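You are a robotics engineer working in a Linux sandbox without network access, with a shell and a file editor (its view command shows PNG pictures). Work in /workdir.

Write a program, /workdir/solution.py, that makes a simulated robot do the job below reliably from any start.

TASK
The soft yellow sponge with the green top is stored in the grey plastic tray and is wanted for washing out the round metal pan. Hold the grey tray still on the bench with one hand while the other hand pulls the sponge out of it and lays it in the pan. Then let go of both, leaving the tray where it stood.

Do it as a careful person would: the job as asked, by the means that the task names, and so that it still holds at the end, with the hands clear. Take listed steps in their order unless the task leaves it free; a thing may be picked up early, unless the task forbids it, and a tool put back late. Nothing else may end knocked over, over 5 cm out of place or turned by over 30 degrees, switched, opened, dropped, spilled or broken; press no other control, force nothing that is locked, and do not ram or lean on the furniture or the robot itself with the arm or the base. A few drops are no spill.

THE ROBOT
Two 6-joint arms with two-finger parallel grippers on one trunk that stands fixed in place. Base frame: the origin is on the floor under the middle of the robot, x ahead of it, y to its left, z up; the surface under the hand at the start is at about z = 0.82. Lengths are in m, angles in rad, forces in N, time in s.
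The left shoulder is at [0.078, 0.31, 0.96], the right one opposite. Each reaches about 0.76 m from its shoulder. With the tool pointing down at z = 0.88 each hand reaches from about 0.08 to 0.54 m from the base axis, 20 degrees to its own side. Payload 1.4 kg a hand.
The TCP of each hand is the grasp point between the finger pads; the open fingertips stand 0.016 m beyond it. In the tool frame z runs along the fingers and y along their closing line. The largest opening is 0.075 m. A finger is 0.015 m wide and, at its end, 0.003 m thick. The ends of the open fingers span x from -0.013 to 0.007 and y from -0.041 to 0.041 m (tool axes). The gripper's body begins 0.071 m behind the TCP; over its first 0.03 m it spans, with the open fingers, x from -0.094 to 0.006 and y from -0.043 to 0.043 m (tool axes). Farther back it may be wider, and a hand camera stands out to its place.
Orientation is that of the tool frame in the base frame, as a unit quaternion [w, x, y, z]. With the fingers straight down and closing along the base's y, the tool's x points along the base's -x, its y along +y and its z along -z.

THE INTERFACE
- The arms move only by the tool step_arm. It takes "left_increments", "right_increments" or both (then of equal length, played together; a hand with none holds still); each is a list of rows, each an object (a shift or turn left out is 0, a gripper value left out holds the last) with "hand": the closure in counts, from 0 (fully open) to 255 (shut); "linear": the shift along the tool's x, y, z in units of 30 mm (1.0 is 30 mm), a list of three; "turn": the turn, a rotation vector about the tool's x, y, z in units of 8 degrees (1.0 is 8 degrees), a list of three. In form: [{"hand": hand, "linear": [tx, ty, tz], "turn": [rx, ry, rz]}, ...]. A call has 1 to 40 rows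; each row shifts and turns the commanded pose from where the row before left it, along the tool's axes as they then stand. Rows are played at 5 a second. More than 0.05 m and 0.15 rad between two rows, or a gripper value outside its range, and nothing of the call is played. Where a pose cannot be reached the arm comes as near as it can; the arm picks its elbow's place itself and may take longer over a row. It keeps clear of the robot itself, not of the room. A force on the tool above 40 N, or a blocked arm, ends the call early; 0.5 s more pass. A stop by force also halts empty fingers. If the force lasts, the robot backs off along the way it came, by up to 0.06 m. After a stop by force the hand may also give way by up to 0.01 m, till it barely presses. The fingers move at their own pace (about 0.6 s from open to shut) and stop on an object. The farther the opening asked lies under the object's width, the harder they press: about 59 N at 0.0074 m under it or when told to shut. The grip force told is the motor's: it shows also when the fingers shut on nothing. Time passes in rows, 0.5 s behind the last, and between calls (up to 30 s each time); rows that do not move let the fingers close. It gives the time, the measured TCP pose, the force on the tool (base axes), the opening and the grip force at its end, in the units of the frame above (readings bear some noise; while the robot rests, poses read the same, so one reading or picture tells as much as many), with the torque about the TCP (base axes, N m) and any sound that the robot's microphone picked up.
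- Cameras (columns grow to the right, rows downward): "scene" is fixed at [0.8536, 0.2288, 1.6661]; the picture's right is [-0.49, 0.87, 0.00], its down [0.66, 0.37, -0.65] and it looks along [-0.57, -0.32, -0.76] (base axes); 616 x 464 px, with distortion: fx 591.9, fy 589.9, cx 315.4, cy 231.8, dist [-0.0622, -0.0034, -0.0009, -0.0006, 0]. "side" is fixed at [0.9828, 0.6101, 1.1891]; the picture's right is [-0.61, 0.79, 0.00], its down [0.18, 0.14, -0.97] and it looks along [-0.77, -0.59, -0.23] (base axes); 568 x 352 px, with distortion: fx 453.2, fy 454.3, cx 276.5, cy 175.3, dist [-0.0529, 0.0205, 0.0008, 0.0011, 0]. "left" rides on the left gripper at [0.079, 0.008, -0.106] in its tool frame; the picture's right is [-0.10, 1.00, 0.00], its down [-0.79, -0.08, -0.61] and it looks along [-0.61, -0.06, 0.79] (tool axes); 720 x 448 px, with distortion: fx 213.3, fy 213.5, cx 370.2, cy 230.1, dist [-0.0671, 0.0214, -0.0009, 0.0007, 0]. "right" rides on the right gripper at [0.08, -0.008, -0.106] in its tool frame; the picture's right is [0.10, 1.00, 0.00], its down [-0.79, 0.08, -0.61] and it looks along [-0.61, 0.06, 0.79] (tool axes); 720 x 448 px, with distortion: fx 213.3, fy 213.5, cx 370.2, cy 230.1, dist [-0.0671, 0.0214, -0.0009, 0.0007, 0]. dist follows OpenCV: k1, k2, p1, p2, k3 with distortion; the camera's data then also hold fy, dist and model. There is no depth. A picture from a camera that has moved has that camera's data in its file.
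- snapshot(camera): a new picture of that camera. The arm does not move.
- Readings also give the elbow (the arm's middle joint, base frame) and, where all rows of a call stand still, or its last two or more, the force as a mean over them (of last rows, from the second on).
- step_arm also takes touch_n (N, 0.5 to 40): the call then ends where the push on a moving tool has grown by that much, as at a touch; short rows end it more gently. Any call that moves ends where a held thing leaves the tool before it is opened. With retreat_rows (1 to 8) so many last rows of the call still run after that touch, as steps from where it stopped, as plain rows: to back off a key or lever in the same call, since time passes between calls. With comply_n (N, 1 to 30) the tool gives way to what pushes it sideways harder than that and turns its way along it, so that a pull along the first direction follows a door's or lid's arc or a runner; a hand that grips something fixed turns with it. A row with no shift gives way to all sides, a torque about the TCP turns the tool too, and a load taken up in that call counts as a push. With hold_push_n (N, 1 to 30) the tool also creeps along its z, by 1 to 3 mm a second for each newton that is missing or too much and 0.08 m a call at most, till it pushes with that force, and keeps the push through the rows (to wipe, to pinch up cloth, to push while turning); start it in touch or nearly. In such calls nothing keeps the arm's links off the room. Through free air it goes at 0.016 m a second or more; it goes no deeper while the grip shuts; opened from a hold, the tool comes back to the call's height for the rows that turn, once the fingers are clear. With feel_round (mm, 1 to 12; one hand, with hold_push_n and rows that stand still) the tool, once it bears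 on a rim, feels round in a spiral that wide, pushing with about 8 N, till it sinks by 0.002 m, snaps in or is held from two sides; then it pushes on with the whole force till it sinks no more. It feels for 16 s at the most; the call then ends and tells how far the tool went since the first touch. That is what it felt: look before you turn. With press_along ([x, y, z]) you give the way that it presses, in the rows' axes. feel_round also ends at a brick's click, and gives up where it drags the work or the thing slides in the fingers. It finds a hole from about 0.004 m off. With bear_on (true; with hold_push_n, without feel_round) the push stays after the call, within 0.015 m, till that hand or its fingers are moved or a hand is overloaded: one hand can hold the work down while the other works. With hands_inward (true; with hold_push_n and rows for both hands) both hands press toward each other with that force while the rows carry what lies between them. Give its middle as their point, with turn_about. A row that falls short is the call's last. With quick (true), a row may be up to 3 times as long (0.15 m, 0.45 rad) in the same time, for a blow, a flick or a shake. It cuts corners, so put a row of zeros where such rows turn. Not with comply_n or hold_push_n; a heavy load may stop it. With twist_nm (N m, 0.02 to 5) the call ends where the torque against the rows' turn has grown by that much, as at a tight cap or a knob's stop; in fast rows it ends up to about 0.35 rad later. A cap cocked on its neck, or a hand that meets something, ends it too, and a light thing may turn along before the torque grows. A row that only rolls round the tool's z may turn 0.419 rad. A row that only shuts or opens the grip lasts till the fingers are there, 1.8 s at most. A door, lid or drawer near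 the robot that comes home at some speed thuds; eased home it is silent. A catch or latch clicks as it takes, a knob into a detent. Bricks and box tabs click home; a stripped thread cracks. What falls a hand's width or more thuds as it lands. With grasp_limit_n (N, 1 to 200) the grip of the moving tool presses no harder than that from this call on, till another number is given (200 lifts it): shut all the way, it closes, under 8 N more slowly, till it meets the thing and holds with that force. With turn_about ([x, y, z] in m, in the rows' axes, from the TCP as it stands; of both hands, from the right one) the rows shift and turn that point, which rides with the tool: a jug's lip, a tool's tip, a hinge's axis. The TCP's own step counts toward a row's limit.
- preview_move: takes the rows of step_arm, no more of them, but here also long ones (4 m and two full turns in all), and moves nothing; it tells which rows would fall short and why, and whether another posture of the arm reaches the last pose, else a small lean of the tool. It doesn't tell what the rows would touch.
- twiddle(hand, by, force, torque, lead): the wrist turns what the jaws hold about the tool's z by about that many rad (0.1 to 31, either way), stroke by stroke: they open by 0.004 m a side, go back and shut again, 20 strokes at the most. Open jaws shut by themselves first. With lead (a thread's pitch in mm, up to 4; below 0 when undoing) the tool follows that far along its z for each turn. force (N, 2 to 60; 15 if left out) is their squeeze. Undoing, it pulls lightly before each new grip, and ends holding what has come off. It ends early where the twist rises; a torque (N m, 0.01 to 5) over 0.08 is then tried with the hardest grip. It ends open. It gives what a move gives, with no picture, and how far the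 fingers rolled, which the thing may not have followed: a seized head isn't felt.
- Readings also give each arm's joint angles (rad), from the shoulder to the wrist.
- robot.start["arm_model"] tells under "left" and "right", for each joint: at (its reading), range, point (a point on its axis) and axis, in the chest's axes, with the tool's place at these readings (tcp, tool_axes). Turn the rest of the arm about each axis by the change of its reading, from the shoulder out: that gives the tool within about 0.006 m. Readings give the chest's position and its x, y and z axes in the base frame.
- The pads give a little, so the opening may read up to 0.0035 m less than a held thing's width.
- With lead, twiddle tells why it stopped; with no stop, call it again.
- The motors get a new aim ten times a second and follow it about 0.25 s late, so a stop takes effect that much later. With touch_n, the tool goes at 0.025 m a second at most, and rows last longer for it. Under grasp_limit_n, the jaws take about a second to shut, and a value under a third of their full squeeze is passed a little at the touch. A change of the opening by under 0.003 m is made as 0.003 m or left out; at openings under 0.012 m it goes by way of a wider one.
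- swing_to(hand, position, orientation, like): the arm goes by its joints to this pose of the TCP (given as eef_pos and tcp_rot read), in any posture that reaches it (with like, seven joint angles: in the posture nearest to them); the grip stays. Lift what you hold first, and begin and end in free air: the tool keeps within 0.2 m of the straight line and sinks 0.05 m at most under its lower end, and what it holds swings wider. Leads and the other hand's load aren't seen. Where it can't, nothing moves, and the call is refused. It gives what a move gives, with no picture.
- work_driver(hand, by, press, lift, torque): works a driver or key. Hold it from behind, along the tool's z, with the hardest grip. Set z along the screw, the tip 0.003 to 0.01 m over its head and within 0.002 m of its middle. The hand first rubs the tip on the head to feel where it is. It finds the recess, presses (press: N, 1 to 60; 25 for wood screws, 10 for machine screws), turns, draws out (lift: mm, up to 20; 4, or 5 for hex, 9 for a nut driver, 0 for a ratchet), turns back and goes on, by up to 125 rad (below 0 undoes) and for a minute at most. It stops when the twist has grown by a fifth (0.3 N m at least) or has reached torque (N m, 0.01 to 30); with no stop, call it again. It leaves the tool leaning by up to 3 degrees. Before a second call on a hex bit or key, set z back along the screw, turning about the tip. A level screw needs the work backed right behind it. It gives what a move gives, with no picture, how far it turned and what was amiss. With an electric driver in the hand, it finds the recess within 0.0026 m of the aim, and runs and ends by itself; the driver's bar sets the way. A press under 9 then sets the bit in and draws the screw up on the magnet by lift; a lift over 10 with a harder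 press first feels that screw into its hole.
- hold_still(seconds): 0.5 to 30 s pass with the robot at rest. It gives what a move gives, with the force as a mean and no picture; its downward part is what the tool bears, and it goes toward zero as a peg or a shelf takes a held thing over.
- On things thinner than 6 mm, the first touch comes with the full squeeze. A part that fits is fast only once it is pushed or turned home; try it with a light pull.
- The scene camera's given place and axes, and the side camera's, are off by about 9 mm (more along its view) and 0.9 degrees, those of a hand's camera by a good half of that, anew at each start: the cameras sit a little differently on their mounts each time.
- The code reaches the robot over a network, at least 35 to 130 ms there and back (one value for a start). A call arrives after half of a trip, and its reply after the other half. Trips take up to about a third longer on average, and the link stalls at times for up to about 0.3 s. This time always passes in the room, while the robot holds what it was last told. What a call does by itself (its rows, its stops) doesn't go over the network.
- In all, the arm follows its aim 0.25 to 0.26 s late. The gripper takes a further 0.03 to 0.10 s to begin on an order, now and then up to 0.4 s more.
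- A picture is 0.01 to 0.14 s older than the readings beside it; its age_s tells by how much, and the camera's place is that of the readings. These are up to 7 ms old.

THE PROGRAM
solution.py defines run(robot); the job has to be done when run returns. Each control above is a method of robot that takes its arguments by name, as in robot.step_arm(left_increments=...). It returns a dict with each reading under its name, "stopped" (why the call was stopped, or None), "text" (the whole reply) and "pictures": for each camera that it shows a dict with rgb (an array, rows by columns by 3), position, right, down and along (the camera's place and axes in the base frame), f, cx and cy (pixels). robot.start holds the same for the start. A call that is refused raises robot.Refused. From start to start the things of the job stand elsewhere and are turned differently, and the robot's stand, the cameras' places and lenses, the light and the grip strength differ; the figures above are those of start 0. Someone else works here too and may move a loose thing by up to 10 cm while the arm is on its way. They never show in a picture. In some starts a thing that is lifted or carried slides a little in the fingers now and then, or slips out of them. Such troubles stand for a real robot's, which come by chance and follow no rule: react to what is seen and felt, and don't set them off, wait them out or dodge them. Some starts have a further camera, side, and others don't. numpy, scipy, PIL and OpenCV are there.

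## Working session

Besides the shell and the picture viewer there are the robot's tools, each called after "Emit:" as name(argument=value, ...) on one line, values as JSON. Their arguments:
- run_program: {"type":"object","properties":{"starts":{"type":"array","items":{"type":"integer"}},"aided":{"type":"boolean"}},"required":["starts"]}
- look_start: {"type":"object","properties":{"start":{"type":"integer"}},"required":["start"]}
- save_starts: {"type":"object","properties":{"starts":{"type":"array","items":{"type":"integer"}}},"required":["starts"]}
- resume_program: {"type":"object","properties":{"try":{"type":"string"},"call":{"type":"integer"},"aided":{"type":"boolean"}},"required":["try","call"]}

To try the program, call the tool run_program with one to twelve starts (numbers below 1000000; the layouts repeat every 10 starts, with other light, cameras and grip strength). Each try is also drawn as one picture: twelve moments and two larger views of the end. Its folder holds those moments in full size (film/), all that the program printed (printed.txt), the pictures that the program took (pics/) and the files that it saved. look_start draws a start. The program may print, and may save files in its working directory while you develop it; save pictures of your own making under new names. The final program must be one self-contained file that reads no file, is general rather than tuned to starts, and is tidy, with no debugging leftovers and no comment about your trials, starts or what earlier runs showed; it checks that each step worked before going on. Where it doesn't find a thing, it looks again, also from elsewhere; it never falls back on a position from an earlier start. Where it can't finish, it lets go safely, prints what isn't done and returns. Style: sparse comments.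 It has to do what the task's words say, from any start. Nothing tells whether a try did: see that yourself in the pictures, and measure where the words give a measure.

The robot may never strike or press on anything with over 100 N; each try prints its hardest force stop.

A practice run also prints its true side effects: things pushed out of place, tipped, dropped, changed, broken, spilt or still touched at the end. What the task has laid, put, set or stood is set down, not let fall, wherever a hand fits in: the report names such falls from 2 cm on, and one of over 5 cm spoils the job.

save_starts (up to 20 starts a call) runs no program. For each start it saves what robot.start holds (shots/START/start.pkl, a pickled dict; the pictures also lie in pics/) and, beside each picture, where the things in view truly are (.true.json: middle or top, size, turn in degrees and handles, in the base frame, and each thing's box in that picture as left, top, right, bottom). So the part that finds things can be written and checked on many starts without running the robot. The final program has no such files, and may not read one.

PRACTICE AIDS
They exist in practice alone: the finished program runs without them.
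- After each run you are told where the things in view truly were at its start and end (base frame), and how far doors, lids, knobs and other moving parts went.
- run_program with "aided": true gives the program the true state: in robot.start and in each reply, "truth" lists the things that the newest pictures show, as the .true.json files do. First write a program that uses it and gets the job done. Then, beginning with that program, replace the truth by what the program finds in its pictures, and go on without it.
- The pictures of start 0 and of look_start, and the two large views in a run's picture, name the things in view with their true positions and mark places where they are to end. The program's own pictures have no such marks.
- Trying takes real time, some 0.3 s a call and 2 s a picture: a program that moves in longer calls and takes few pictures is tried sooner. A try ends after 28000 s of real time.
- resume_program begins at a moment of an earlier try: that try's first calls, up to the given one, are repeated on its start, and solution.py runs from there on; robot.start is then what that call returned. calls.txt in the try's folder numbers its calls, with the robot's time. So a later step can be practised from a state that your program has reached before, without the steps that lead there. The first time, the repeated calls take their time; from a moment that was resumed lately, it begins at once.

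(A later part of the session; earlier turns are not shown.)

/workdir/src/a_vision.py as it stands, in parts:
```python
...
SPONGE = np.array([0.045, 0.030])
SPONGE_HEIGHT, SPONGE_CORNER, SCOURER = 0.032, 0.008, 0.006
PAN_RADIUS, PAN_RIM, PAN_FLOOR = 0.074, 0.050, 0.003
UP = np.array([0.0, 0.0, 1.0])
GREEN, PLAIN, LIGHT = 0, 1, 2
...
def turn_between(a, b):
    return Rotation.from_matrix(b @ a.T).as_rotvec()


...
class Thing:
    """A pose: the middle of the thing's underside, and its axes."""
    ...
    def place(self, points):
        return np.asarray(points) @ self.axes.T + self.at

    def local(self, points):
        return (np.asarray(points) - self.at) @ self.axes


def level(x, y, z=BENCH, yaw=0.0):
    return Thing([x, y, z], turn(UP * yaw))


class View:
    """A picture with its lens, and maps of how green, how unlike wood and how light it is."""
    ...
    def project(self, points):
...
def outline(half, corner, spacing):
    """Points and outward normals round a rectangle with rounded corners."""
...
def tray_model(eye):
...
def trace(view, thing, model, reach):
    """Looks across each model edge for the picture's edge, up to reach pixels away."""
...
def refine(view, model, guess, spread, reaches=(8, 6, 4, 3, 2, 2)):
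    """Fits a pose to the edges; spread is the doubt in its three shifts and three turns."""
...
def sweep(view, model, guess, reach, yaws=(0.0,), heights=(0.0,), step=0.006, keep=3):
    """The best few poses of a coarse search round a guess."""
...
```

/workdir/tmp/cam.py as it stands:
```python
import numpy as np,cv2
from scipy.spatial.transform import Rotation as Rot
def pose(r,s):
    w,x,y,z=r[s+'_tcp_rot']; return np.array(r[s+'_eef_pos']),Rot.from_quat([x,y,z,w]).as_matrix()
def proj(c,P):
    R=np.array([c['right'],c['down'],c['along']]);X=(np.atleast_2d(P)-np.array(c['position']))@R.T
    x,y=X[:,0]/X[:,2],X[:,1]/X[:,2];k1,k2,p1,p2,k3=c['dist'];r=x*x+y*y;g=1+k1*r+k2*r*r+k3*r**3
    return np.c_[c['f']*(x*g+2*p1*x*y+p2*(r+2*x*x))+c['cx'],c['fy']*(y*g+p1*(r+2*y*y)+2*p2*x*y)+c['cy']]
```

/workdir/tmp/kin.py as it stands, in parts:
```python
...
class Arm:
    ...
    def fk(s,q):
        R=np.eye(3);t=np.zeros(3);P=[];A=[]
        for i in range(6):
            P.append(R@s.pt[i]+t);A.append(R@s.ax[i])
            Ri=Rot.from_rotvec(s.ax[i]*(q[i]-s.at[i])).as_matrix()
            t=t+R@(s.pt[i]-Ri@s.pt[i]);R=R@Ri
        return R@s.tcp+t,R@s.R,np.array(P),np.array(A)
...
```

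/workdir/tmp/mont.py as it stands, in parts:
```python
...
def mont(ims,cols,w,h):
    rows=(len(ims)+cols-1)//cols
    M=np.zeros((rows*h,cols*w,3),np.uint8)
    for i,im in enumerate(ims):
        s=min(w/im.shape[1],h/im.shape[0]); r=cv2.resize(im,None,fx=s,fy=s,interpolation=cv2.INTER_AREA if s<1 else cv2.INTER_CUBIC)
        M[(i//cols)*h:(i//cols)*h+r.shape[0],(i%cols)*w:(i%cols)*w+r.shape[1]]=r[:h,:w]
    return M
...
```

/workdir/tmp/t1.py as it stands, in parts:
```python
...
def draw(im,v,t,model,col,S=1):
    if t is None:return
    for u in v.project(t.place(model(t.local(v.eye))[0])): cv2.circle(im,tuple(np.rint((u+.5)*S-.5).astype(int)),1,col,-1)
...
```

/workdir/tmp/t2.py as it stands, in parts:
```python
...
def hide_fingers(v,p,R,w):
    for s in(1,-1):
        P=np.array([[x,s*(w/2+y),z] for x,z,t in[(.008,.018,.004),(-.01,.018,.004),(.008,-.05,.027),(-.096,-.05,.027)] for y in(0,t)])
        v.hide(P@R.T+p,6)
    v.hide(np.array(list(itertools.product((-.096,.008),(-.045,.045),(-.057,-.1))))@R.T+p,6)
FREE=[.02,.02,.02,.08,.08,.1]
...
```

View /workdir/tmp/m1.png

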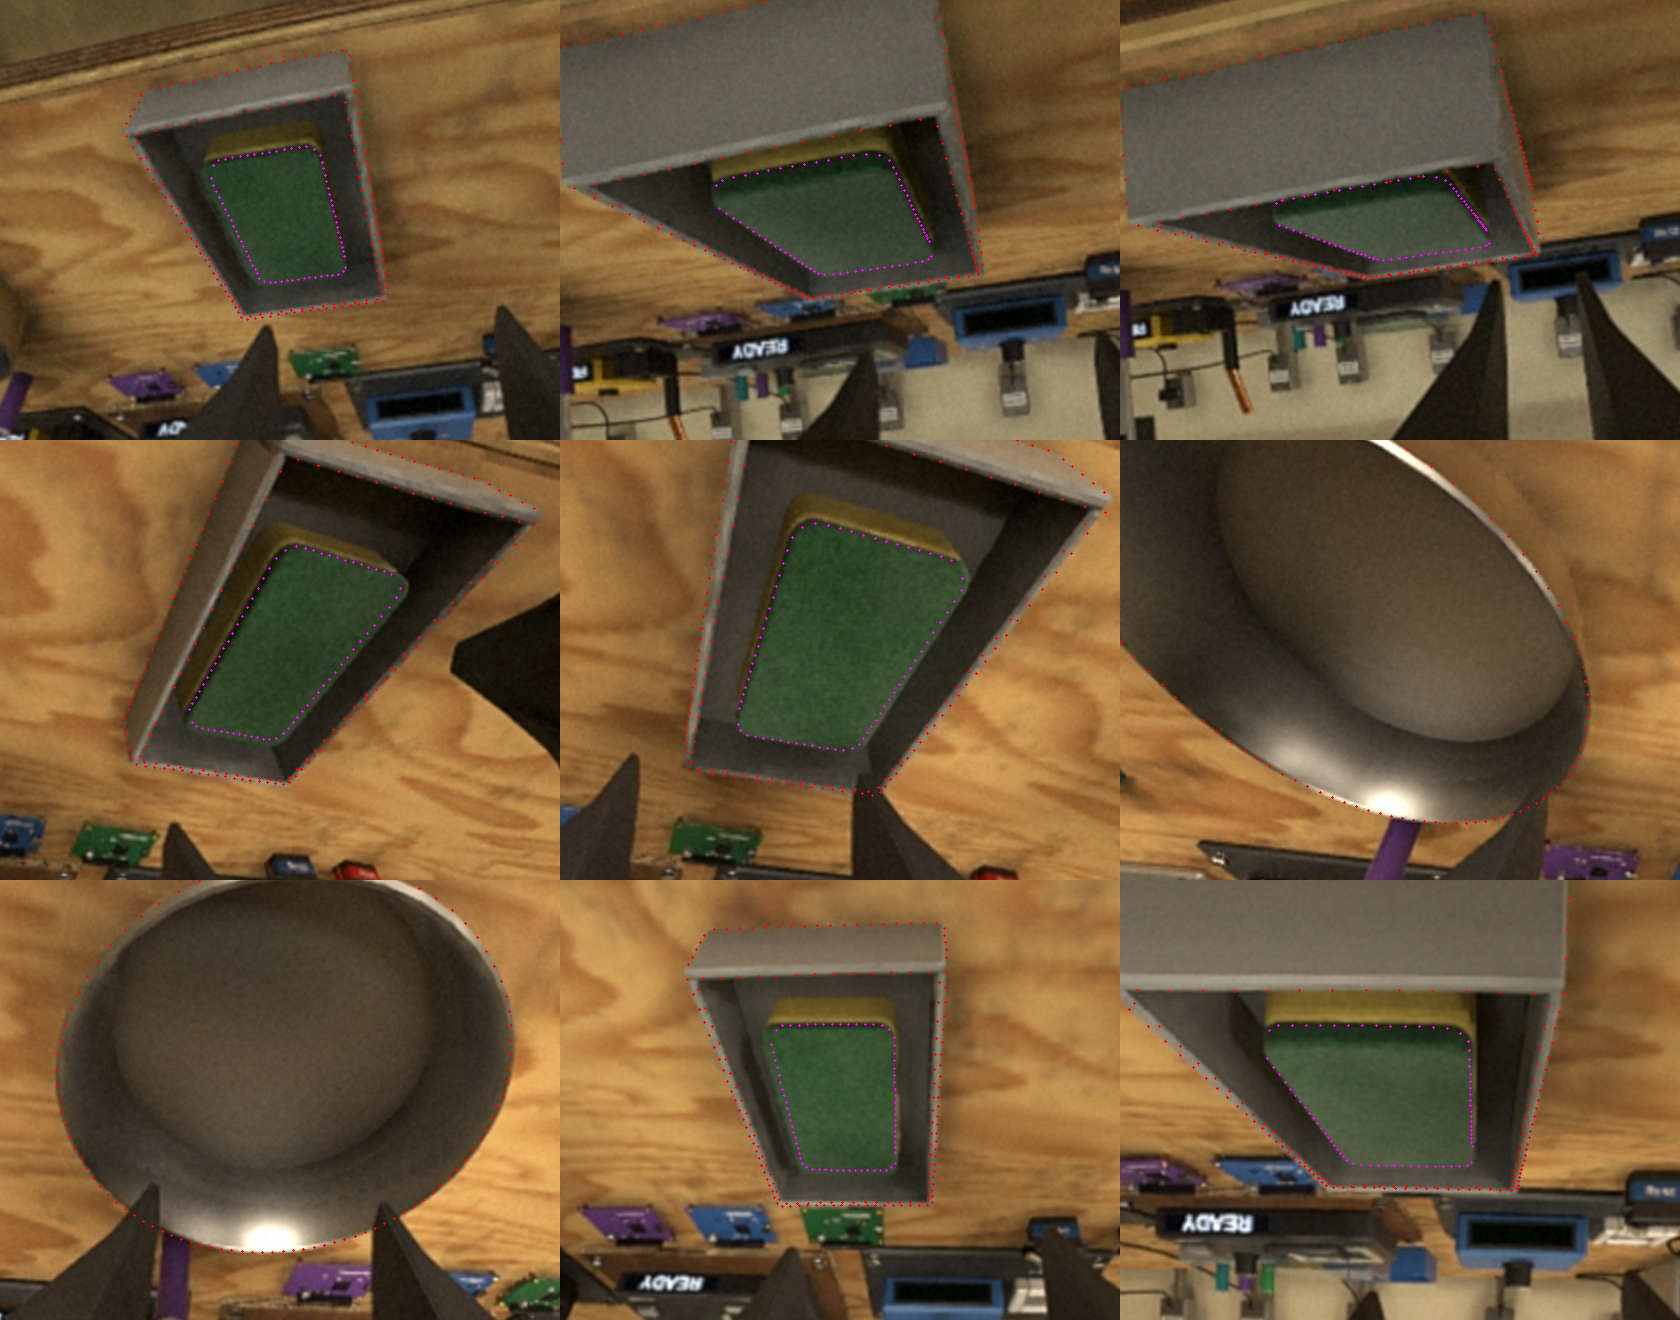

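```bash
cd /workdir; cat > tmp/t3.py <<'E'
from t2 import *
import a_vision as A
from scipy.optimize import least_squares
D=[]
for run in ('runs/003_start0','runs/003_start1'):
    for e in pickle.load(open(run+'/log.pkl','rb')):
        if e['tag'] not in('Lhigh','Rfar','Rmid') or e['cam']=='scene':continue
        v=View(e['pic']);p,R=pose(e['r'],e['cam']);hide_fingers(v,p,R,e['r'][e['cam']+'_grip_width'])
        T={o['name']:np.array(o['centre']) for o in e['truth']}
        c=sorted([refine(v,tray_model,g,FREE) for g in sweep(v,tray_model,level(*T['parts tray'][:2]),0.048,(-.1,0,.1),heights=(-.024,-.012,0,.012,.024))],key=lambda t:-t.score);D.append((v,c[0]))
res=[]
for hx,hy,sc,cr in itertools.product((.046,.047,.048,.049),(.031,.032,.033,.034),(.006,.008),(.008,.011)):
    A.SPONGE_OUTLINE=outline([hx,hy],cr,.004);A.SCOURER=sc;tot=[];loc=[]
    for v,t in D:
        sp=refine(v,sponge_model,Thing(t.place([0,0,.004]),t.axes),[.01,.01,0,0,0,.1]);*_,off,st,seen=trace(v,sp,sponge_model,4)
        tot.append(np.sqrt(np.sum(st*off**2)/st.sum()));loc.append(t.local(sp.at)[:2]*1000)
    res.append((round(np.mean(tot),2),hx,hy,sc,cr,np.ravel(loc)))
for r in sorted(res,key=lambda r:r[0])[:5]:print(*r)
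for v,t in D:
    pts,pix,nor,off,st,seen=trace(v,t,tray_model,3);cue=tray_model(t.local(v.eye))[3]
    print('%.2f %.2f %.2f'%(np.median(off[(cue==1)&(pts[:,2]>.03)]),np.median(off[(cue==1)&(pts[:,2]<.003)]),np.median(off[cue==2])))
E
python3 tmp/t3.py
```

```text
0.44 0.047 0.032 0.008 0.008 [ 2.3 -0.7  1.3  1.2  1.4 -0.2  2.1 -1.1  1.1  0.8  1.6 -0.5]
0.47 0.047 0.033 0.006 0.008 [ 1.4 -0.8  0.9  0.7  0.7 -0.1  1.2 -1.1  0.5  0.6  1.1 -0.1]
0.55 0.048 0.033 0.006 0.008 [ 2.3 -0.8  1.7  0.7  1.6 -0.   2.  -1.1  1.4  0.5  2.1 -0.2]
0.56 0.047 0.033 0.008 0.008 [ 2.3 -1.   1.4  1.6  1.4  0.2  2.1 -1.1  1.1  1.4  1.6 -0.2]
0.57 0.047 0.032 0.006 0.008 [ 1.4 -0.4  0.8  0.2  0.6 -0.7  1.2 -1.   0.5  0.1  1.1 -0.5]
0.16 0.05 0.42
0.40 -0.14 0.12
0.24 -0.04 0.18
0.45 -0.03 0.90
0.10 0.00 0.11
0.10 0.00 1.08
```

```bash
cd /workdir; cat > solution.py <<'E'
import numpy as np,pickle
from scipy.spatial.transform import Rotation as Rot
DOWN=np.diag([-1.,1,-1])
def ori(yaw,tilt,roll=0):
    return Rot.from_euler('ZXY',[yaw,roll,-tilt],degrees=True).as_matrix()@DOWN
def pose(r,s):
    w,x,y,z=r[s+'_tcp_rot']; return np.array(r[s+'_eef_pos']),Rot.from_quat([x,y,z,w]).as_matrix()
def rows(p0,R0,p1,R1,step=0.03,turn=0.12,hand=None):
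    rv=Rot.from_matrix(R0.T@R1).as_rotvec()
    n=int(max(1,np.ceil(np.linalg.norm(p1-p0)/step),np.ceil(np.linalg.norm(rv)/turn)))
    out=[];R=R0
    for i in range(n):
        d={'linear':(R.T@(p1-p0)/n/0.03).tolist(),'turn':(np.degrees(rv)/n/8).tolist()}
        if hand is not None:d['hand']=hand
        out.append(d);R=R@Rot.from_rotvec(rv/n).as_matrix()
    return out
def run(robot):
    st={'r':robot.start};log=[];cmd={s:pose(robot.start,s) for s in('left','right')}
    T={t['name']:np.array(t['centre']) for t in robot.start['truth']}
    def go(s,p,R,hand=None,still=2):
        p=np.array(p)
        r=st['r']=robot.step_arm(**{s+'_increments':rows(*cmd[s],p,R,hand=hand)+[{}]*still});cmd[s]=(p,R)
        if r['stopped'] or 'short' in r['text']:print(r['stopped'],[l[:150] for l in r['text'].split('\n') if 'short' in l])
    def snap(tag,cam):
        x=robot.snapshot(camera=cam);log.append(dict(tag=tag,cam=cam,cmd=dict(cmd),pic=x['pictures'][cam],truth=x['truth'],r={k:v for k,v in st['r'].items() if k not in('pictures','truth')}))
        for t in x['truth']:
            if t['name'] in('parts tray','sponge','soil pan'):
                if t['name'] in T and np.linalg.norm(T[t['name']]-t['centre'])>0.003:print('MOVED',t['name'],T[t['name']],t['centre'],t.get('yaw'),st['r']['clock'])
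                T[t['name']]=np.array(t['centre'])
    def tr(d):return np.r_[T['parts tray'][:2],0]+d
    snap('start','left');snap('start','right');snap('start','scene')
    for d,a in [([-.045,.0535,.99],20),([-.045,.0535,.95],35),([-.045,.0535,.93],50),([-.045,.065,.93],50),([-.045,.04,.93],50),([-.03,.0535,.93],50),([-.045,.0535,.95],50)]:
        go('left',tr(d),ori(0,a));snap('L','left')
    go('left',tr([-0.08,0.22,0.98]),ori(0,30));snap('L','left');snap('x','scene')
    for d,b in [([-.02,-.08,.98],30),([0,0,.95],35),([0,0,.93],35),([0,-.015,.93],35),([0,.01,.93],35),([-.02,0,.93],35),([0,0,.93],28),([0,-.03,.95],28)]:
        go('right',tr(d),ori(3,b,7));snap('R','right')
    P=np.r_[T['soil pan'][:2],0]
    go('right',P+[0,0.08,0.95],ori(3,28,7));snap('P','right');snap('x','scene')
    go('right',P+[0.01,0,0.93],ori(3,28,7));snap('P','right');snap('x','scene')
    pickle.dump(log,open('log.pkl','wb'))
E
```

```text
(no output)
```

Emit:
run_program(starts=[0,4,13], aided=true)

```text
start 0: the program ran to its end; ended at 32 s after 42 calls; force stops 0; side effects: none; picture: runs/004_start0/film.png
truly, at the start (base frame, m): parts tray middle [0.392, 0.12, 0.84], turned 0.0 degrees; sponge middle [0.393, 0.12, 0.84]; soil pan middle [0.418, -0.186, 0.845], turned -18.0 degrees; battery cell middle [0.552, -0.22, 0.852], turned -70.0 degrees; circuit board middle [0.592, -0.1, 0.828], turned -89.0 degrees; red servo horn middle [0.593, 0.346, 0.863], turned to 50.0 degrees (shut -80.0, open 80.0); servo middle [0.59, 0.36, 0.838], turned -96.0 degrees; circuit board middle [0.592, 0.0, 0.828], turned -90.0 degrees; battery cell middle [0.552, -0.4, 0.852], turned -70.0 degrees; blue servo horn middle [0.587, 0.265, 0.863], turned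 to -40.0 degrees (shut -80.0, open 80.0); servo middle [0.59, 0.28, 0.838], turned -86.0 degrees; board programmer flash key middle [0.692, -0.125, 0.865], slid to -0.0 (shut 0.0, open 0.003); circuit board middle [0.592, 0.1, 0.828], turned -92.0 degrees; cell tester contact arm middle [0.724, -0.25, 0.935], turned to 110.0 degrees (shut 0.0, open 110.0)
truly, at the end (base frame, m): parts tray middle [0.392, 0.12, 0.84], turned 0.0 degrees; sponge middle [0.393, 0.12, 0.84]; soil pan middle [0.418, -0.186, 0.845], turned -18.0 degrees; battery cell middle [0.552, -0.22, 0.852], turned -70.0 degrees; circuit board middle [0.592, -0.1, 0.828], turned -89.0 degrees; battery cell middle [0.552, -0.4, 0.852], turned -70.0 degrees; circuit board middle [0.592, 0.0, 0.828], turned -90.0 degrees; board programmer flash key middle [0.692, -0.125, 0.865], slid to -0.0 (shut 0.0, open 0.003); cell tester contact arm middle [0.724, -0.25, 0.935], turned to 110.0 degrees (shut 0.0, open 110.0); red servo horn middle [0.593, 0.346, 0.863], turned to 50.0 degrees (shut -80.0, open 80.0); blue servo horn middle [0.587, 0.265, 0.863], turned to -40.0 degrees (shut -80.0, open 80.0); cell tester test key middle [0.702, -0.33, 0.867], slid to -0.0 (shut 0.0, open 0.003); servo middle [0.59, 0.36, 0.838], turned -96.0 degrees; servo middle [0.59, 0.28, 0.838], turned -86.0 degrees; board programmer firmware dial middle [0.742, -0.106, 0.872], turned to 0.0 degrees (shut 0.0, open 120.0); board programmer safety lid middle [0.713, -0.002, 0.876], turned to -0.0 degrees (shut 0.0, open 100.0)
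truly, parts that move: red servo horn turns from -80 (shut) to 80 (open) degrees: 50 at the start, 50 to 50 on the way, 50 at the end; blue servo horn turns from -80 (shut) to 80 (open) degrees: -40 at the start, -40 to -40 on the way, -40 at the end; board programmer flash key slides from 0 (shut) to 3 (open) mm: -0 at the start, -0 to -0 on the way, -0 at the end; cell tester contact arm turns from 0 (shut) to 110 (open) degrees: 110 at the start, 110 to 110 on the way, 110 at the end; servo tester dial turns from 0 (shut) to 120 (open) degrees: 0 at the start, 0 to 0 on the way, 0 at the end; board programmer safety lid turns from 0 (shut) to 100 (open) degrees: -0 at the start, -0 to -0 on the way, -0 at the end; board programmer firmware dial turns from 0 (shut) to 120 (open) degrees: 0 at the start, 0 to 0 on the way, 0 at the end; cell tester test key slides from 0 (shut) to 3 (open) mm: -0 at the start, -0 to -0 on the way, -0 at the end

start 4: the program ran to its end; ended at 29 s after 42 calls; force stops 0; side effects: none; picture: runs/004_start4/film.png
truly, at the start (base frame, m): parts tray middle [0.384, 0.02, 0.84], turned 0.0 degrees; sponge middle [0.384, 0.02, 0.84]; soil pan middle [0.442, -0.183, 0.845], turned -119.0 degrees; battery cell middle [0.544, -0.32, 0.852], turned -70.0 degrees; circuit board middle [0.592, -0.2, 0.828], turned -89.0 degrees; circuit board middle [0.592, -0.1, 0.828], turned -90.0 degrees; battery cell middle [0.544, -0.5, 0.852], turned -70.0 degrees; red servo horn middle [0.593, 0.246, 0.863], turned to 50.0 degrees (shut -80.0, open 80.0); servo middle [0.59, 0.26, 0.838], turned -96.0 degrees; board programmer flash key middle [0.692, -0.225, 0.865], slid to -0.0 (shut 0.0, open 0.003); first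 gear motor shaft middle [0.626, 0.575, 0.839], turned to -0.0 degrees (shut 0.0, open 360.0); circuit board middle [0.592, 0.0, 0.828], turned -92.0 degrees; blue servo horn middle [0.587, 0.165, 0.863], turned to -40.0 degrees (shut -80.0, open 80.0); gear motor middle [0.62, 0.624, 0.839], turned -82.0 degrees; servo middle [0.59, 0.18, 0.838], turned -86.0 degrees; cell tester contact arm middle [0.724, -0.35, 0.935], turned to 110.0 degrees (shut 0.0, open 110.0)
truly, at the end (base frame, m): parts tray middle [0.384, 0.02, 0.84], turned 0.0 degrees; sponge middle [0.384, 0.02, 0.84]; soil pan middle [0.442, -0.183, 0.845], turned -119.0 degrees; circuit board middle [0.592, -0.2, 0.828], turned -89.0 degrees; battery cell middle [0.544, -0.32, 0.852], turned -70.0 degrees; circuit board middle [0.592, -0.1, 0.828], turned -90.0 degrees; board programmer flash key middle [0.692, -0.225, 0.865], slid to -0.0 (shut 0.0, open 0.003); circuit board middle [0.592, 0.0, 0.828], turned -92.0 degrees; board programmer safety lid middle [0.713, -0.102, 0.876], turned to -0.0 degrees (shut 0.0, open 100.0); board programmer firmware dial middle [0.742, -0.206, 0.872], turned to 0.0 degrees (shut 0.0, open 120.0); red servo horn middle [0.593, 0.246, 0.863], turned to 50.0 degrees (shut -80.0, open 80.0); blue servo horn middle [0.587, 0.165, 0.863], turned to -40.0 degrees (shut -80.0, open 80.0); cell tester contact arm middle [0.724, -0.35, 0.935], turned to 110.0 degrees (shut 0.0, open 110.0); servo middle [0.59, 0.26, 0.838], turned -96.0 degrees; servo middle [0.59, 0.18, 0.838], turned -86.0 degrees; battery cell middle [0.544, -0.5, 0.852], turned -70.0 degrees
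truly, parts that move: red servo horn turns from -80 (shut) to 80 (open) degrees: 50 at the start, 50 to 50 on the way, 50 at the end; board programmer flash key slides from 0 (shut) to 3 (open) mm: -0 at the start, -0 to -0 on the way, -0 at the end; first gear motor shaft turns from 0 (shut) to 360 (open) degrees: -0 at the start, -0 to -0 on the way, -0 at the end; blue servo horn turns from -80 (shut) to 80 (open) degrees: -40 at the start, -40 to -40 on the way, -40 at the end; cell tester contact arm turns from 0 (shut) to 110 (open) degrees: 110 at the start, 110 to 110 on the way, 110 at the end; servo tester dial turns from 0 (shut) to 120 (open) degrees: 0 at the start, 0 to 0 on the way, 0 at the end; board programmer safety lid turns from 0 (shut) to 100 (open) degrees: -0 at the start, -0 to -0 on the way, -0 at the end; board programmer firmware dial turns from 0 (shut) to 120 (open) degrees: 0 at the start, 0 to 0 on the way, 0 at the end

start 13: the program ran to its end; ended at 33 s after 42 calls; force stops 0; side effects: none; picture: runs/004_start13/film.png
truly, at the start (base frame, m): parts tray middle [0.43, 0.103, 0.84], turned 0.0 degrees; sponge middle [0.431, 0.103, 0.84]; soil pan middle [0.401, -0.177, 0.845], turned 103.0 degrees; battery cell middle [0.59, -0.237, 0.852], turned -70.0 degrees; circuit board middle [0.592, -0.15, 0.828], turned -89.0 degrees; circuit board middle [0.592, -0.05, 0.828], turned -90.0 degrees; red servo horn middle [0.593, 0.296, 0.863], turned to 50.0 degrees (shut -80.0, open 80.0); servo middle [0.59, 0.31, 0.838], turned -96.0 degrees; circuit board middle [0.592, 0.05, 0.828], turned -92.0 degrees; blue servo horn middle [0.587, 0.215, 0.863], turned to -40.0 degrees (shut -80.0, open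 80.0); servo middle [0.59, 0.23, 0.838], turned -86.0 degrees; board programmer flash key middle [0.692, -0.175, 0.865], slid to -0.0 (shut 0.0, open 0.003); battery cell middle [0.59, -0.417, 0.852], turned -70.0 degrees; gear motor middle [0.62, 0.674, 0.839], turned -82.0 degrees
truly, at the end (base frame, m): parts tray middle [0.43, 0.103, 0.84], turned 0.0 degrees; sponge middle [0.431, 0.103, 0.84]; soil pan middle [0.401, -0.177, 0.845], turned 103.0 degrees; battery cell middle [0.59, -0.237, 0.852], turned -70.0 degrees; circuit board middle [0.592, -0.15, 0.828], turned -89.0 degrees; circuit board middle [0.592, -0.05, 0.828], turned -90.0 degrees; red servo horn middle [0.593, 0.296, 0.863], turned to 50.0 degrees (shut -80.0, open 80.0); servo middle [0.59, 0.31, 0.838], turned -96.0 degrees; blue servo horn middle [0.587, 0.215, 0.863], turned to -40.0 degrees (shut -80.0, open 80.0); board programmer flash key middle [0.692, -0.175, 0.865], slid to -0.0 (shut 0.0, open 0.003); servo middle [0.59, 0.23, 0.838], turned -86.0 degrees; circuit board middle [0.592, 0.05, 0.828], turned -92.0 degrees; battery cell middle [0.59, -0.417, 0.852], turned -70.0 degrees; board programmer safety lid middle [0.713, -0.052, 0.876], turned to -0.0 degrees (shut 0.0, open 100.0); board programmer firmware dial middle [0.742, -0.156, 0.872], turned to 0.0 degrees (shut 0.0, open 120.0); cell tester contact arm middle [0.724, -0.3, 0.935], turned to 110.0 degrees (shut 0.0, open 110.0)
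truly, parts that move: red servo horn turns from -80 (shut) to 80 (open) degrees: 50 at the start, 50 to 50 on the way, 50 at the end; blue servo horn turns from -80 (shut) to 80 (open) degrees: -40 at the start, -40 to -40 on the way, -40 at the end; board programmer flash key slides from 0 (shut) to 3 (open) mm: -0 at the start, -0 to -0 on the way, -0 at the end; servo tester dial turns from 0 (shut) to 120 (open) degrees: 0 at the start, 0 to 0 on the way, 0 at the end; board programmer safety lid turns from 0 (shut) to 100 (open) degrees: -0 at the start, -0 to -0 on the way, -0 at the end; first gear motor shaft turns from 0 (shut) to 360 (open) degrees: -0 at the start, -0 to -0 on the way, -0 at the end; board programmer firmware dial turns from 0 (shut) to 120 (open) degrees: 0 at the start, 0 to 0 on the way, 0 at the end; cell tester contact arm turns from 0 (shut) to 110 (open) degrees: 110 at the start, 110 to 110 on the way, 110 at the end
```

```bash
cd /workdir; sed -i 's/^SPONGE = .*/SPONGE = np.array([0.047, 0.0325])/; s/= 0.032, 0.008, 0.006/= 0.032, 0.008, 0.0065/' src/a_vision.py
cat > tmp/t4.py <<'E'
from t2 import *
from kin import Arm
s0=pickle.load(open('shots/0/start.pkl','rb'))
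out=[]
for run in sys.argv[1:]:
    print(run)
    for e in pickle.load(open(run+'/log.pkl','rb')):
        if e['cam']=='scene' or e['tag'] in('start',):continue
        v=View(e['pic']);p,R=pose(e['r'],e['cam']);hide_fingers(v,p,R,e['r'][e['cam']+'_grip_width'])
        T={o['name']:np.array(o['centre']) for o in e['truth']}
        m,n,ys=(pan_model,'soil pan',(0,)) if e['tag']=='P' else (tray_model,'parts tray',(-.1,0,.1))
        c=sorted([refine(v,m,g,FREE) for g in sweep(v,m,level(*T[n][:2]),0.06,ys,heights=np.arange(-.036,.04,.012))],key=lambda t:-t.score);t=c[0]
        W=level(*T[n][:2]);pt=W.place(t.local(p));Rt=t.axes.T@R
        A=Arm(s0,e['cam']);q=np.array(e['r'][e['cam']+'_joint angles'])[A.k];pp,RR,P,AX=A.fk(q)
        J=np.vstack([np.cross(AX,pp-P).T,AX.T]);d=np.r_[pt-p,turn_between(R,Rt)]
        cp,cR=e['cmd'][e['cam']]
        print(e['tag'],'%.2f'%t.score,'true-read',d[:3]*1000,np.degrees(d[3:]),'dq',np.degrees(np.linalg.solve(J,d)),'read-cmd',(p-cp)*1000,'q3 %.2f'%q[2])
        out.append((run,e['cam'],e['tag'],q,J,d,t.score))
pickle.dump(out,open('tmp/err.pkl','wb'))
E
python3 tmp/t4.py runs/004_start{0,4,13}
```

```text
runs/004_start0
L 0.99 true-read [-5.4  1.4 -2.3] [ 1.   0.5 -2.9] dq [ 0.5 -0.5  1.   0.1 -0.1 -2.6] read-cmd [-4.5  1.2 -1.1] q3 1.78
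L 1.00 true-read [-5.2  1.  -3.7] [ 1.9  0.2 -2.5] dq [ 0.9 -0.4  1.1 -0.1  0.6 -2.3] read-cmd [-1.   0.2 -0.4] q3 2.17
L 0.88 true-read [-3.3  1.3 -6.5] [ 2.2  0.  -2.1] dq [ 0.6  0.1  1.5 -1.3  0.3 -2.6] read-cmd [-0.9 -0.2  0. ] q3 2.48
L 0.88 true-read [-3.8 -0.3 -6.8] [ 2.2 -0.  -2.3] dq [ 0.9  0.   1.6 -1.5  0.3 -2.5] read-cmd [-0.4 -0.1 -0.1] q3 2.50
L 0.76 true-read [-2.4  2.1 -7. ] [ 1.7  0.1 -2.9] dq [-0.3 -0.3  2.  -2.2 -1.2 -3.6] read-cmd [-2.4  1.2 -2. ] q3 2.46
L 0.84 true-read [-3.2 -0.3 -6.6] [ 2.1  0.2 -2.5] dq [ 0.6  0.3  1.3 -1.4 -0.1 -2.7] read-cmd [-4.6  2.3 -2.7] q3 2.46
L 0.91 true-read [-4.2  1.3 -5.5] [ 2.5  0.2 -2.1] dq [ 0.8 -0.2  1.3 -0.6  0.5 -2.5] read-cmd [-1.5  0.6 -5.3] q3 2.43
L 0.99 true-read [-6.8  2.  -3.8] [ 0.8  0.3 -2.5] dq [-0.7 -1.2  1.5  0.2 -0.9 -3.3] read-cmd [-1.9 -0.2 -2.4] q3 2.19
R 0.98 true-read [  2.7 -21.2  -9.7] [-5.2  2.   3.1] dq [-1.8  1.  -0.4  3.2 -0.5 -5.4] read-cmd [-2.4 -3.6  1.8] q3 1.34
R 0.85 true-read [  5.  -21.4 -12.8] [-5.5  1.3  2.9] dq [-1.6  0.4  1.   1.8 -0.3 -5.4] read-cmd [0.1 0.2 5. ] q3 1.00
R 0.86 true-read [  5.2 -20.6 -12.4] [-5.9  1.5  3. ] dq [-1.5  1.3 -0.8  3.1 -0.3 -5.4] read-cmd [-0.3 -0.2  3.2] q3 1.08
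R 0.93 true-read [  3.6 -19.9 -13.4] [-5.   2.   3.7] dq [-1.7  0.6  0.9  1.5 -1.3 -5.9] read-cmd [ -3.2   1.  -10.2] q3 1.18
R 0.84 true-read [  5.9 -21.5 -12.4] [-5.9  1.3  2.8] dq [-1.6  1.  -0.2  2.7 -0.1 -5.4] read-cmd [ 1.5 -0.8  4.2] q3 1.02
R 0.92 true-read [  5.7 -20.9 -11.9] [-6.6  1.9  3. ] dq [-1.6  2.1 -2.3  4.6 -0.2 -5.5] read-cmd [-0.6 -1.4 -9.2] q3 1.16
R 0.86 true-read [  2.8 -18.9 -11. ] [-5.8  1.6  3.3] dq [-1.1  2.1 -2.4  4.4  0.2 -5.1] read-cmd [-1.2  1.5  3.5] q3 0.90
R 0.81 true-read [  1.  -19.6  -9.4] [-5.8  1.7  3.2] dq [-1.   1.6 -1.7  4.2  0.4 -4.9] read-cmd [-0.7  0.7 -6.4] q3 1.03
P 0.96 true-read [  5.8 -11.8  -8.3] [-4.4  4.6 -0. ] dq [-1.3  5.2 -6.5  7.2  0.9 -1.9] read-cmd [ 0.3  0.2 -2.4] q3 1.72
P 0.96 true-read [-0.4 -9.8 -7.6] [-2.3  5.1  0. ] dq [-1.2  4.1 -4.8  6.2  0.2 -1.4] read-cmd [ 0.4  0.9 -3.5] q3 1.89
runs/004_start4
L 1.00 true-read [7.9 8.6 7. ] [ 2.2 -2.7 -2.4] dq [-0.3 -0.7 -0.5 -0.2  2.6 -3.6] read-cmd [-2.4  2.  -0.8] q3 1.55
L 0.99 true-read [6.8 8.9 9.2] [ 2.6 -2.5 -1.8] dq [-0.4 -1.2 -0.1 -0.2  2.3 -3.8] read-cmd [ 2.   0.1 -1.7] q3 1.93
L 0.83 true-read [ 4.2  9.2 11.6] [ 2.7 -2.2 -1.1] dq [-0.3 -1.9  0.2  0.1  1.9 -4. ] read-cmd [ 0.7  0.5 -2.4] q3 2.22
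L 0.82 true-read [ 3.2  7.9 11.8] [ 2.7 -2.3 -1.3] dq [-0.1 -1.9  0.2  0.1  2.  -3.9] read-cmd [ 0.1 -0.6 -1.8] q3 2.26
L 0.86 true-read [ 3.6  9.3 12.2] [ 2.7 -2.3 -1. ] dq [-0.2 -2.   0.3  0.2  2.2 -3.8] read-cmd [ 0.1  2.6 -1.1] q3 2.19
L 0.75 true-read [ 8.3  8.6 10.5] [ 2.1 -2.3 -1. ] dq [-1.  -1.4  0.3 -1.3  1.2 -4.4] read-cmd [ 0.7 -0.5  0.4] q3 2.19
L 0.96 true-read [ 4.1  9.1 11.8] [ 2.8 -2.4 -1.1] dq [-0.2 -1.8  0.2 -0.1  2.2 -4. ] read-cmd [-0.8  1.5 -5.7] q3 2.17
L 1.00 true-read [ 5.1 12.6  9.8] [ 3.1 -1.8 -1.8] dq [-1.3 -0.8 -1.2  0.5  1.6 -4.4] read-cmd [-1.7  0.9 -4.4] q3 2.19
R 0.97 true-read [-12.8 -13.4  -3.7] [-2.1  2.1 -0.3] dq [-0.2 -1.4  1.5  2.9  0.3  0. ] read-cmd [1.3 1.4 4.8] q3 1.72
R 0.94 true-read [-11.  -12.4  -6. ] [-2.9  1.6 -0.3] dq [ 0.4 -0.8  1.3  2.7  1.   0.2] read-cmd [-1.2 -1.3  1. ] q3 1.60
R 0.92 true-read [-10.6 -11.8  -5.9] [-3.1  1.6 -0.4] dq [ 0.4 -0.5  0.9  3.1  1.2  0.2] read-cmd [1.  1.1 6.4] q3 1.64
R 0.91 true-read [-12.5 -10.   -6.3] [-3.2  1.7 -0.3] dq [ 0.8 -0.3  0.7  3.3  1.4  0.5] read-cmd [-0.9  0.7 -5.2] q3 1.71
R 0.90 true-read [-10.3 -12.7  -6.1] [-2.8  1.4 -0.3] dq [ 0.3 -0.9  1.6  2.4  0.9  0.1] read-cmd [0.8 0.8 3.4] q3 1.62
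R 0.95 true-read [-10.3 -12.3  -5.8] [-3.4  1.4 -0.5] dq [ 0.5 -0.3  0.6  3.3  1.4  0.4] read-cmd [ 1.2  0.5 -4.7] q3 1.71
R 0.93 true-read [-12.5 -10.9  -3.4] [-2.8  1.5  0. ] dq [ 0.5 -0.9  1.2  2.8  1.   0.1] read-cmd [-0.8  0.   2.1] q3 1.53
R 0.97 true-read [-13.1 -12.6  -4.7] [-1.5  1.6  0.1] dq [-0.  -2.   3.2  1.  -0.1 -0.1] read-cmd [ 2.   2.1 -3.3] q3 1.58
P 0.95 true-read [-13.   -5.8  -4.4] [-2.4  3.5 -0. ] dq [ 0.3  0.6 -1.1  4.7  0.7  0.1] read-cmd [-1.5 -1.5 -3.7] q3 1.63
P 0.78 true-read [-13.9  -3.5  -3.9] [-0.7  3.5 -0. ] dq [-0.1 -0.1 -0.1  3.7 -0.3  0.1] read-cmd [ 1.2 -0.1 -2.5] q3 1.77
runs/004_start13
L 0.99 true-read [-5.   1.7  5. ] [-0.3 -0.4 -0.6] dq [ 0.  -1.6  0.8  0.2 -0.3 -0.6] read-cmd [-3.3  1.4  0.6] q3 1.60
L 0.95 true-read [-5.8  0.8  3.6] [ 0.2 -0.2 -0.6] dq [ 0.4 -1.5  0.8  0.6  0.1 -0.3] read-cmd [ 0.1 -0.9 -1. ] q3 2.02
L 0.84 true-read [-6.2  0.7  2.3] [ 0.5 -0.1 -0.7] dq [ 0.6 -1.6  0.8  0.8  0.2 -0.4] read-cmd [-0.5  0.3 -2. ] q3 2.35
L 0.89 true-read [-7.5 -0.6  1.9] [ 0.3 -0.5 -0.9] dq [ 0.9 -2.   1.5  0.1  0.4 -0.4] read-cmd [-1.  -1.4 -1.1] q3 2.37
L 0.91 true-read [-8.4 -1.1  3.4] [ 1.6 -0.9  0.2] dq [ 2.2 -1.4  0.7  1.1  3.   0.5] read-cmd [-3.3  2.3 -4.4] q3 2.34
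L 0.80 true-read [-6.3 -0.7  2.2] [ 0.4  0.2 -1.1] dq [ 0.6 -1.4  0.5  1.  -0.1 -0.6] read-cmd [-3.9  2.3 -2.9] q3 2.33
L 0.92 true-read [-6.4  0.9  1.8] [ 0.4 -0.4 -0.6] dq [ 0.7 -1.7  1.2  0.3  0.4 -0.4] read-cmd [-1.   1.6 -6.1] q3 2.31
L 0.96 true-read [-7.2  1.9  5. ] [-0.2 -0.2 -0.6] dq [-0.9 -1.8  0.3  1.4 -0.9 -1.1] read-cmd [-2.5  0.  -1.3] q3 2.09
R 0.74 true-read [-32.9   7.2  15.8] [ 0.5 -4.1 -3. ] dq [ 5.1 -7.2  8.1 -2.6  5.9  6.2] read-cmd [-1.8 -2.3  1. ] q3 1.26
R 0.90 true-read [ 1.1 10.2 -0.3] [ 3.1 -0.9 -2.1] dq [ 0.5 -0.5  1.7 -3.1  0.2  3.1] read-cmd [-1.7 -2.8  3.9] q3 0.95
R 0.89 true-read [ 1.4 12.2  0.4] [ 2.  -0.9 -2. ] dq [ 0.8  1.3 -1.8 -0.6  1.   2.9] read-cmd [0.  0.4 9.2] q3 1.01
R 0.85 true-read [-0.  12.1 -1. ] [ 2.9 -0.8 -1.8] dq [ 0.7  0.2  0.6 -2.5  0.1  3. ] read-cmd [-3.4  1.5 -9.3] q3 1.13
R 0.85 true-read [ 2.1 11.8 -0.3] [ 2.  -1.1 -2.1] dq [ 0.8  1.3 -1.5 -0.9  1.1  2.9] read-cmd [1.7 0.6 7.6] q3 0.95
R 0.95 true-read [ 1.3 11.1 -1.2] [ 2.6 -0.7 -2.2] dq [ 0.6  0.7 -0.4 -1.6  0.4  3.2] read-cmd [ -0.1   0.4 -10.5] q3 1.11
R 0.90 true-read [ 0.2 12.5 -1.9] [ 2.4 -0.9 -2.2] dq [ 0.8  0.3  0.5 -2.3  0.5  3.2] read-cmd [0.3 1.  3.3] q3 0.76
R 0.92 true-read [-0.2 12.  -1.8] [ 2.8 -1.  -2.2] dq [ 0.8 -0.5  2.  -3.3  0.2  3.3] read-cmd [-0.4  3.  -4.6] q3 0.91
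P 1.00 true-read [ 2.2 10.9 -1.1] [ 2.3  0.1 -0. ] dq [ 0.4  0.8 -0.5 -1.2 -1.6  1.3] read-cmd [ 1.   0.2 -1.1] q3 1.76
P 0.93 true-read [5.5 9.2 0.1] [ 2.7 -0.3  0. ] dq [-0.   0.8 -0.5 -1.4 -2.2  1.1] read-cmd [ 1.2  2.  -1.7] q3 1.94
```

```bash
cd /workdir; cat > tmp/t5.py <<'E'
from t2 import *
ims=[]
# rectify the view onto the plane of the fingers' front faces
for side in('left','right'):
  acc=[]
  for i in range(20):
    s=pickle.load(open(f'shots/{i}/start.pkl','rb'));v=View(s['pictures'][side]);p,R=pose(s,side)
    if i<3:print(side,R.T@(v.eye-p)*1000,(v.axes@R)[2]*100)
    acc.append(v.rgb)
  acc=np.array(acc)
  for im in (np.median(acc,0),acc.max(0)):
    im=(255*(im[...,::-1]/255)**.6).astype(np.uint8);S=3
    im=cv2.resize(im,None,fx=S,fy=S,interpolation=cv2.INTER_CUBIC)
    for sg in(1,-1):
        for x,y,z in [(.006,0,z) for z in np.arange(.016,-.06,-.01)]+[(-.008,0,.016),(-.021,0,0),(-.042,0,-.022)]+[(.006,.003,.016),(.006,.006,0),(.006,.012,-.02),(.006,.021,-.035),(.006,.026,-.05)]:
            u=v.project(p+R@[x,sg*(.0375+y),z]);cv2.circle(im,tuple(np.rint((u+.5)*S).astype(int)),2,(0,0,255),-1)
    ims.append(im[180*S:400*S,200*S:580*S])
cv2.imwrite('tmp/m1.png',mont([ims[0],ims[2]],1,1140,660))
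E
python3 tmp/t5.py
```

```text
left [  79.4    7.6 -106.7] [-60.9  -5.9  79.1]
left [  79.7    8.  -106.7] [-60.9  -6.1  79.1]
left [  79.2    7.9 -106.8] [-61.   -6.1  79. ]
right [  79.2   -8.8 -105.9] [-61.    6.1  79. ]
right [  79.2   -6.7 -105.8] [-61.    5.9  79. ]
right [  78.8   -7.3 -106.1] [-61.    5.9  79. ]
```

View /workdir/tmp/m1.png

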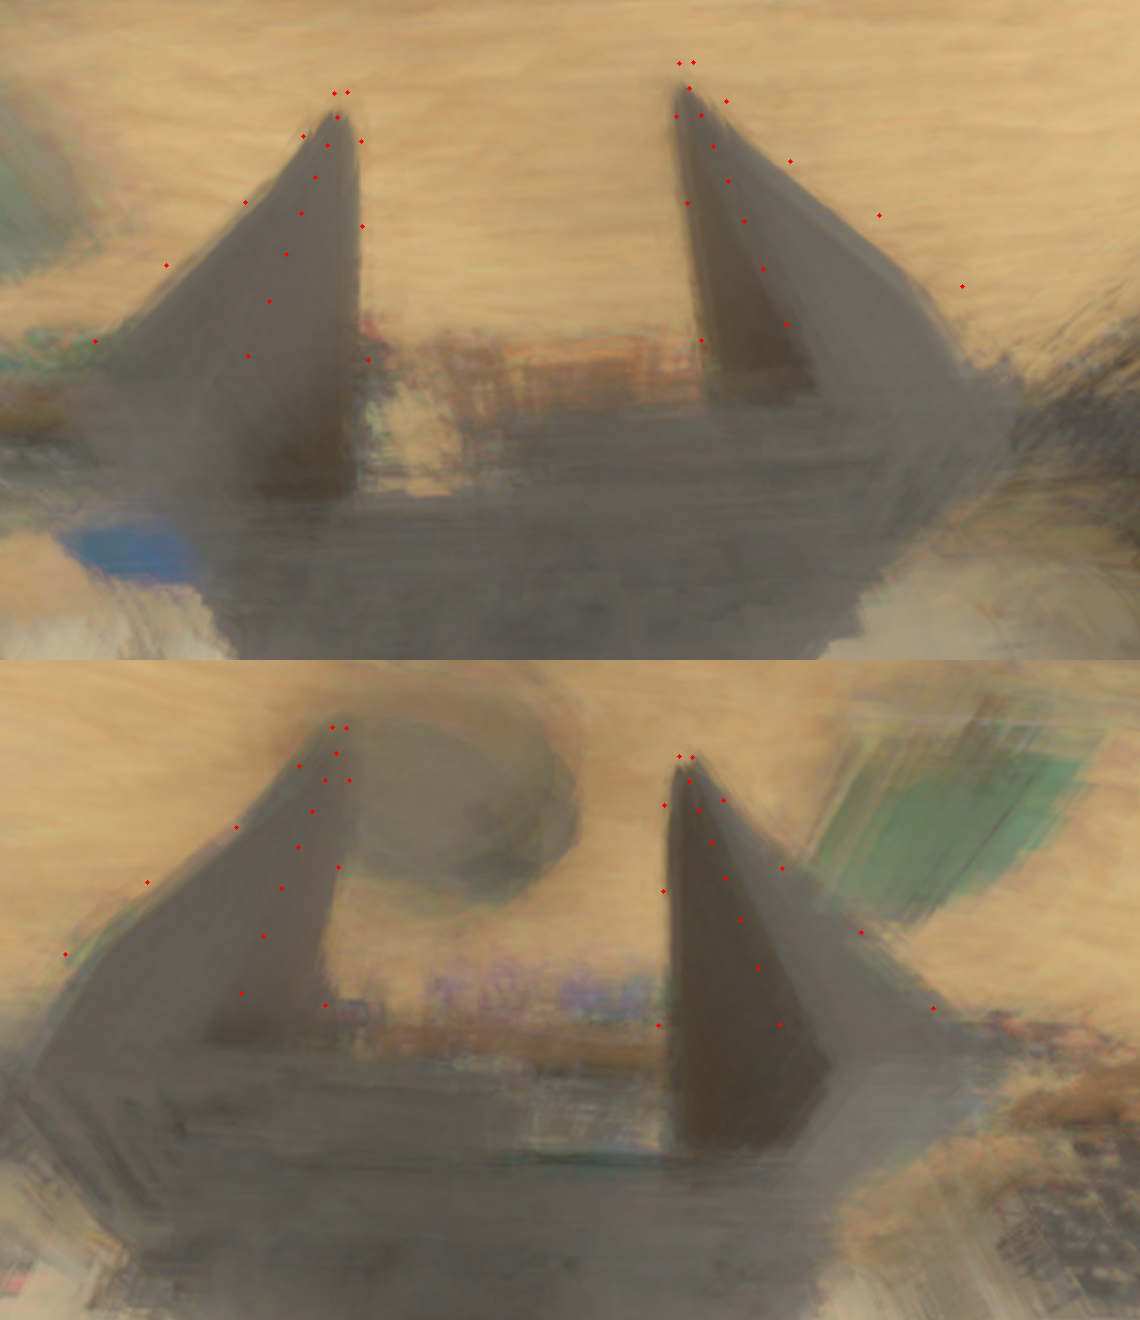

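```bash
cd /workdir; cat >> src/a_vision.py <<'E'


FINGER_TIP, FINGER_FRONT, OPEN = 0.016, 0.006, 0.075
FINGER_Z = [0.016, 0.0, -0.020, -0.035, -0.047]
FINGER_BACK = [-0.008, -0.021, -0.040, -0.061, -0.096]
FINGER_THICKNESS = [0.003, 0.0055, 0.011, 0.018, 0.025]


def finger_section(z):
    """The x of a finger's back and its thickness at this z of the tool frame."""
    depth = -np.array(FINGER_Z)
    return np.interp(-z, depth, FINGER_BACK), np.interp(-z, depth, FINGER_THICKNESS)


def fingers_model(eye):
    z = np.linspace(0.013, -0.026, 20)
    back, thickness = finger_section(z)
    parts = []
    for side in (-1, 1):
        for x, y, inward in ((back, OPEN / 2 + 0 * z, side), (FINGER_FRONT + 0 * z, OPEN / 2 + thickness, -side)):
            points = np.c_[x, side * y, z]
            parts.append((points, np.gradient(points, axis=0) * 400, np.tile([0, inward, 0], (len(z), 1))))
        tip = np.array([[FINGER_FRONT - 0.001, side * (OPEN / 2 + 0.0015), FINGER_TIP]] * 4)
        parts.append((tip, np.tile([0, 1, 0], (4, 1)), np.tile(-UP, (4, 1))))
    points, along, across = (np.concatenate(column) for column in zip(*parts))
    return points, along, across, np.full(len(points), LIGHT)
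E
cat > tmp/t6.py <<'E'
from t2 import *
ims=[];offs=[]
for side in('left','right'):
  X=[]
  for i in range(20):
    s=pickle.load(open(f'shots/{i}/start.pkl','rb'));v=View(s['pictures'][side]);p,R=pose(s,side)
    t=refine(v,fingers_model,Thing(p,R),[.004]*3+[.007]*3,(14,10,6,4,3,2,2))
    X.append(np.r_[R.T@(t.at-p)*1000,np.degrees(R.T@turn_between(R,t.axes)),t.score*10,R.T@(v.eye-p)*1000])
    *_,off,st,seen=trace(v,t,fingers_model,4);offs.append(np.where(st>.8,off,np.nan))
    if i<6:
        im=cv2.resize(s['pictures'][side]['rgb'][...,::-1],None,fx=2,fy=2,interpolation=cv2.INTER_CUBIC);draw(im,v,t,fingers_model,(0,0,255),2);ims.append(im[380:680,480:1040])
  X=np.array(X);print(side);print(X[:8]);print(X.mean(0),X.std(0),X[:,6].min())
o=np.nanmedian(offs,0);print(o[:20],o[20:40],o[40],o[44:64],o[64:84],o[84],sep='\n')
cv2.imwrite('tmp/m1.png',mont(ims[:3]+ims[6:9],3,560,300))
E
python3 tmp/t6.py
```

```text
left
[[  -2.4    3.8   -6.2    0.1   -0.    -0.     7.4   79.4    7.6 -106.7]
 [   7.6    6.5   -6.8   -0.    -0.     0.1    6.    79.7    8.  -106.7]
 [  -6.3   -0.9   -2.2    0.    -0.    -0.     7.8   79.2    7.9 -106.8]
 [  -5.2    2.9    0.7    0.    -0.1   -0.     7.8   78.9    7.9 -107.1]
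 [   4.2   -6.6    5.     0.1   -0.    -0.     4.7   80.1    7.1 -106.7]
 [  -1.1    0.8   -7.8    0.    -0.    -0.     7.4   78.6    7.7 -106.9]
 [  -2.3   -0.6    4.5    0.    -0.1   -0.     8.2   79.4    8.3 -106.8]
 [   6.4   -0.8   -9.5    0.    -0.    -0.     5.2   80.1    8.4 -106.7]]
[  -1.1   -0.6   -2.8    0.    -0.    -0.     7.2   79.5    7.8 -106.8] [3.9 4.1 3.8 0.  0.  0.  0.9 0.5 0.4 0.2] 4.698961657149372
right
[[   0.6    2.4   -2.3   -0.1   -0.     0.     6.5   79.2   -8.8 -105.9]
 [   1.7    2.7   -5.5    0.    -0.    -0.     7.3   79.2   -6.7 -105.8]
 [   9.9   -0.9   -7.     0.    -0.    -0.     5.8   78.8   -7.3 -106.1]
 [   0.3    0.8    2.2   -0.    -0.    -0.     6.9   78.7   -7.8 -105.7]
 [  -8.9   -2.1    1.2   -0.1   -0.     0.1    5.9   79.2   -8.5 -104.4]
 [   6.1    1.1   -5.8   -0.1   -0.1    0.     6.2   78.5   -8.5 -105.9]
 [   3.4    2.7   -3.3   -0.1   -0.     0.     6.4   78.9   -7.  -106. ]
 [   1.1    0.1   -5.    -0.    -0.     0.     6.5   79.7   -6.7 -106. ]]
[   0.7    0.2   -3.6   -0.    -0.     0.     6.3   79.4   -7.8 -105.9] [4.2 2.6 2.5 0.  0.  0.  0.6 0.8 0.8 0.4] 4.9705226483192195
[ 0.1  0.  -0.2  0.   0.  -0.   0.   0.4  0.6  0.7  1.   1.2  1.3  1.6  1.6  1.8  1.7  1.9  1.3  3.2]
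[ 0.2  0.2  0.2  0.2  0.1  0.   0.   0.1  0.5  0.7  0.9  1.   0.7  0.4  0.1 -0.2 -0.5 -0.5 -0.4 -0.2]
-2.6094716263400466
[ 0.1  0.1  0.1 -0.  -0.   0.   0.2  0.4  0.6  0.8  1.1  1.2  1.4  1.7  1.8  2.1  2.2  2.6  3.1  3.4]
[ 0.5  0.5  0.4  0.3  0.2  0.2  0.1  0.3  0.5  0.9  1.   0.9  0.6  0.3 -0.  -0.4 -0.8 -0.7 -0.6 -0.5]
-2.4308891829364194
```

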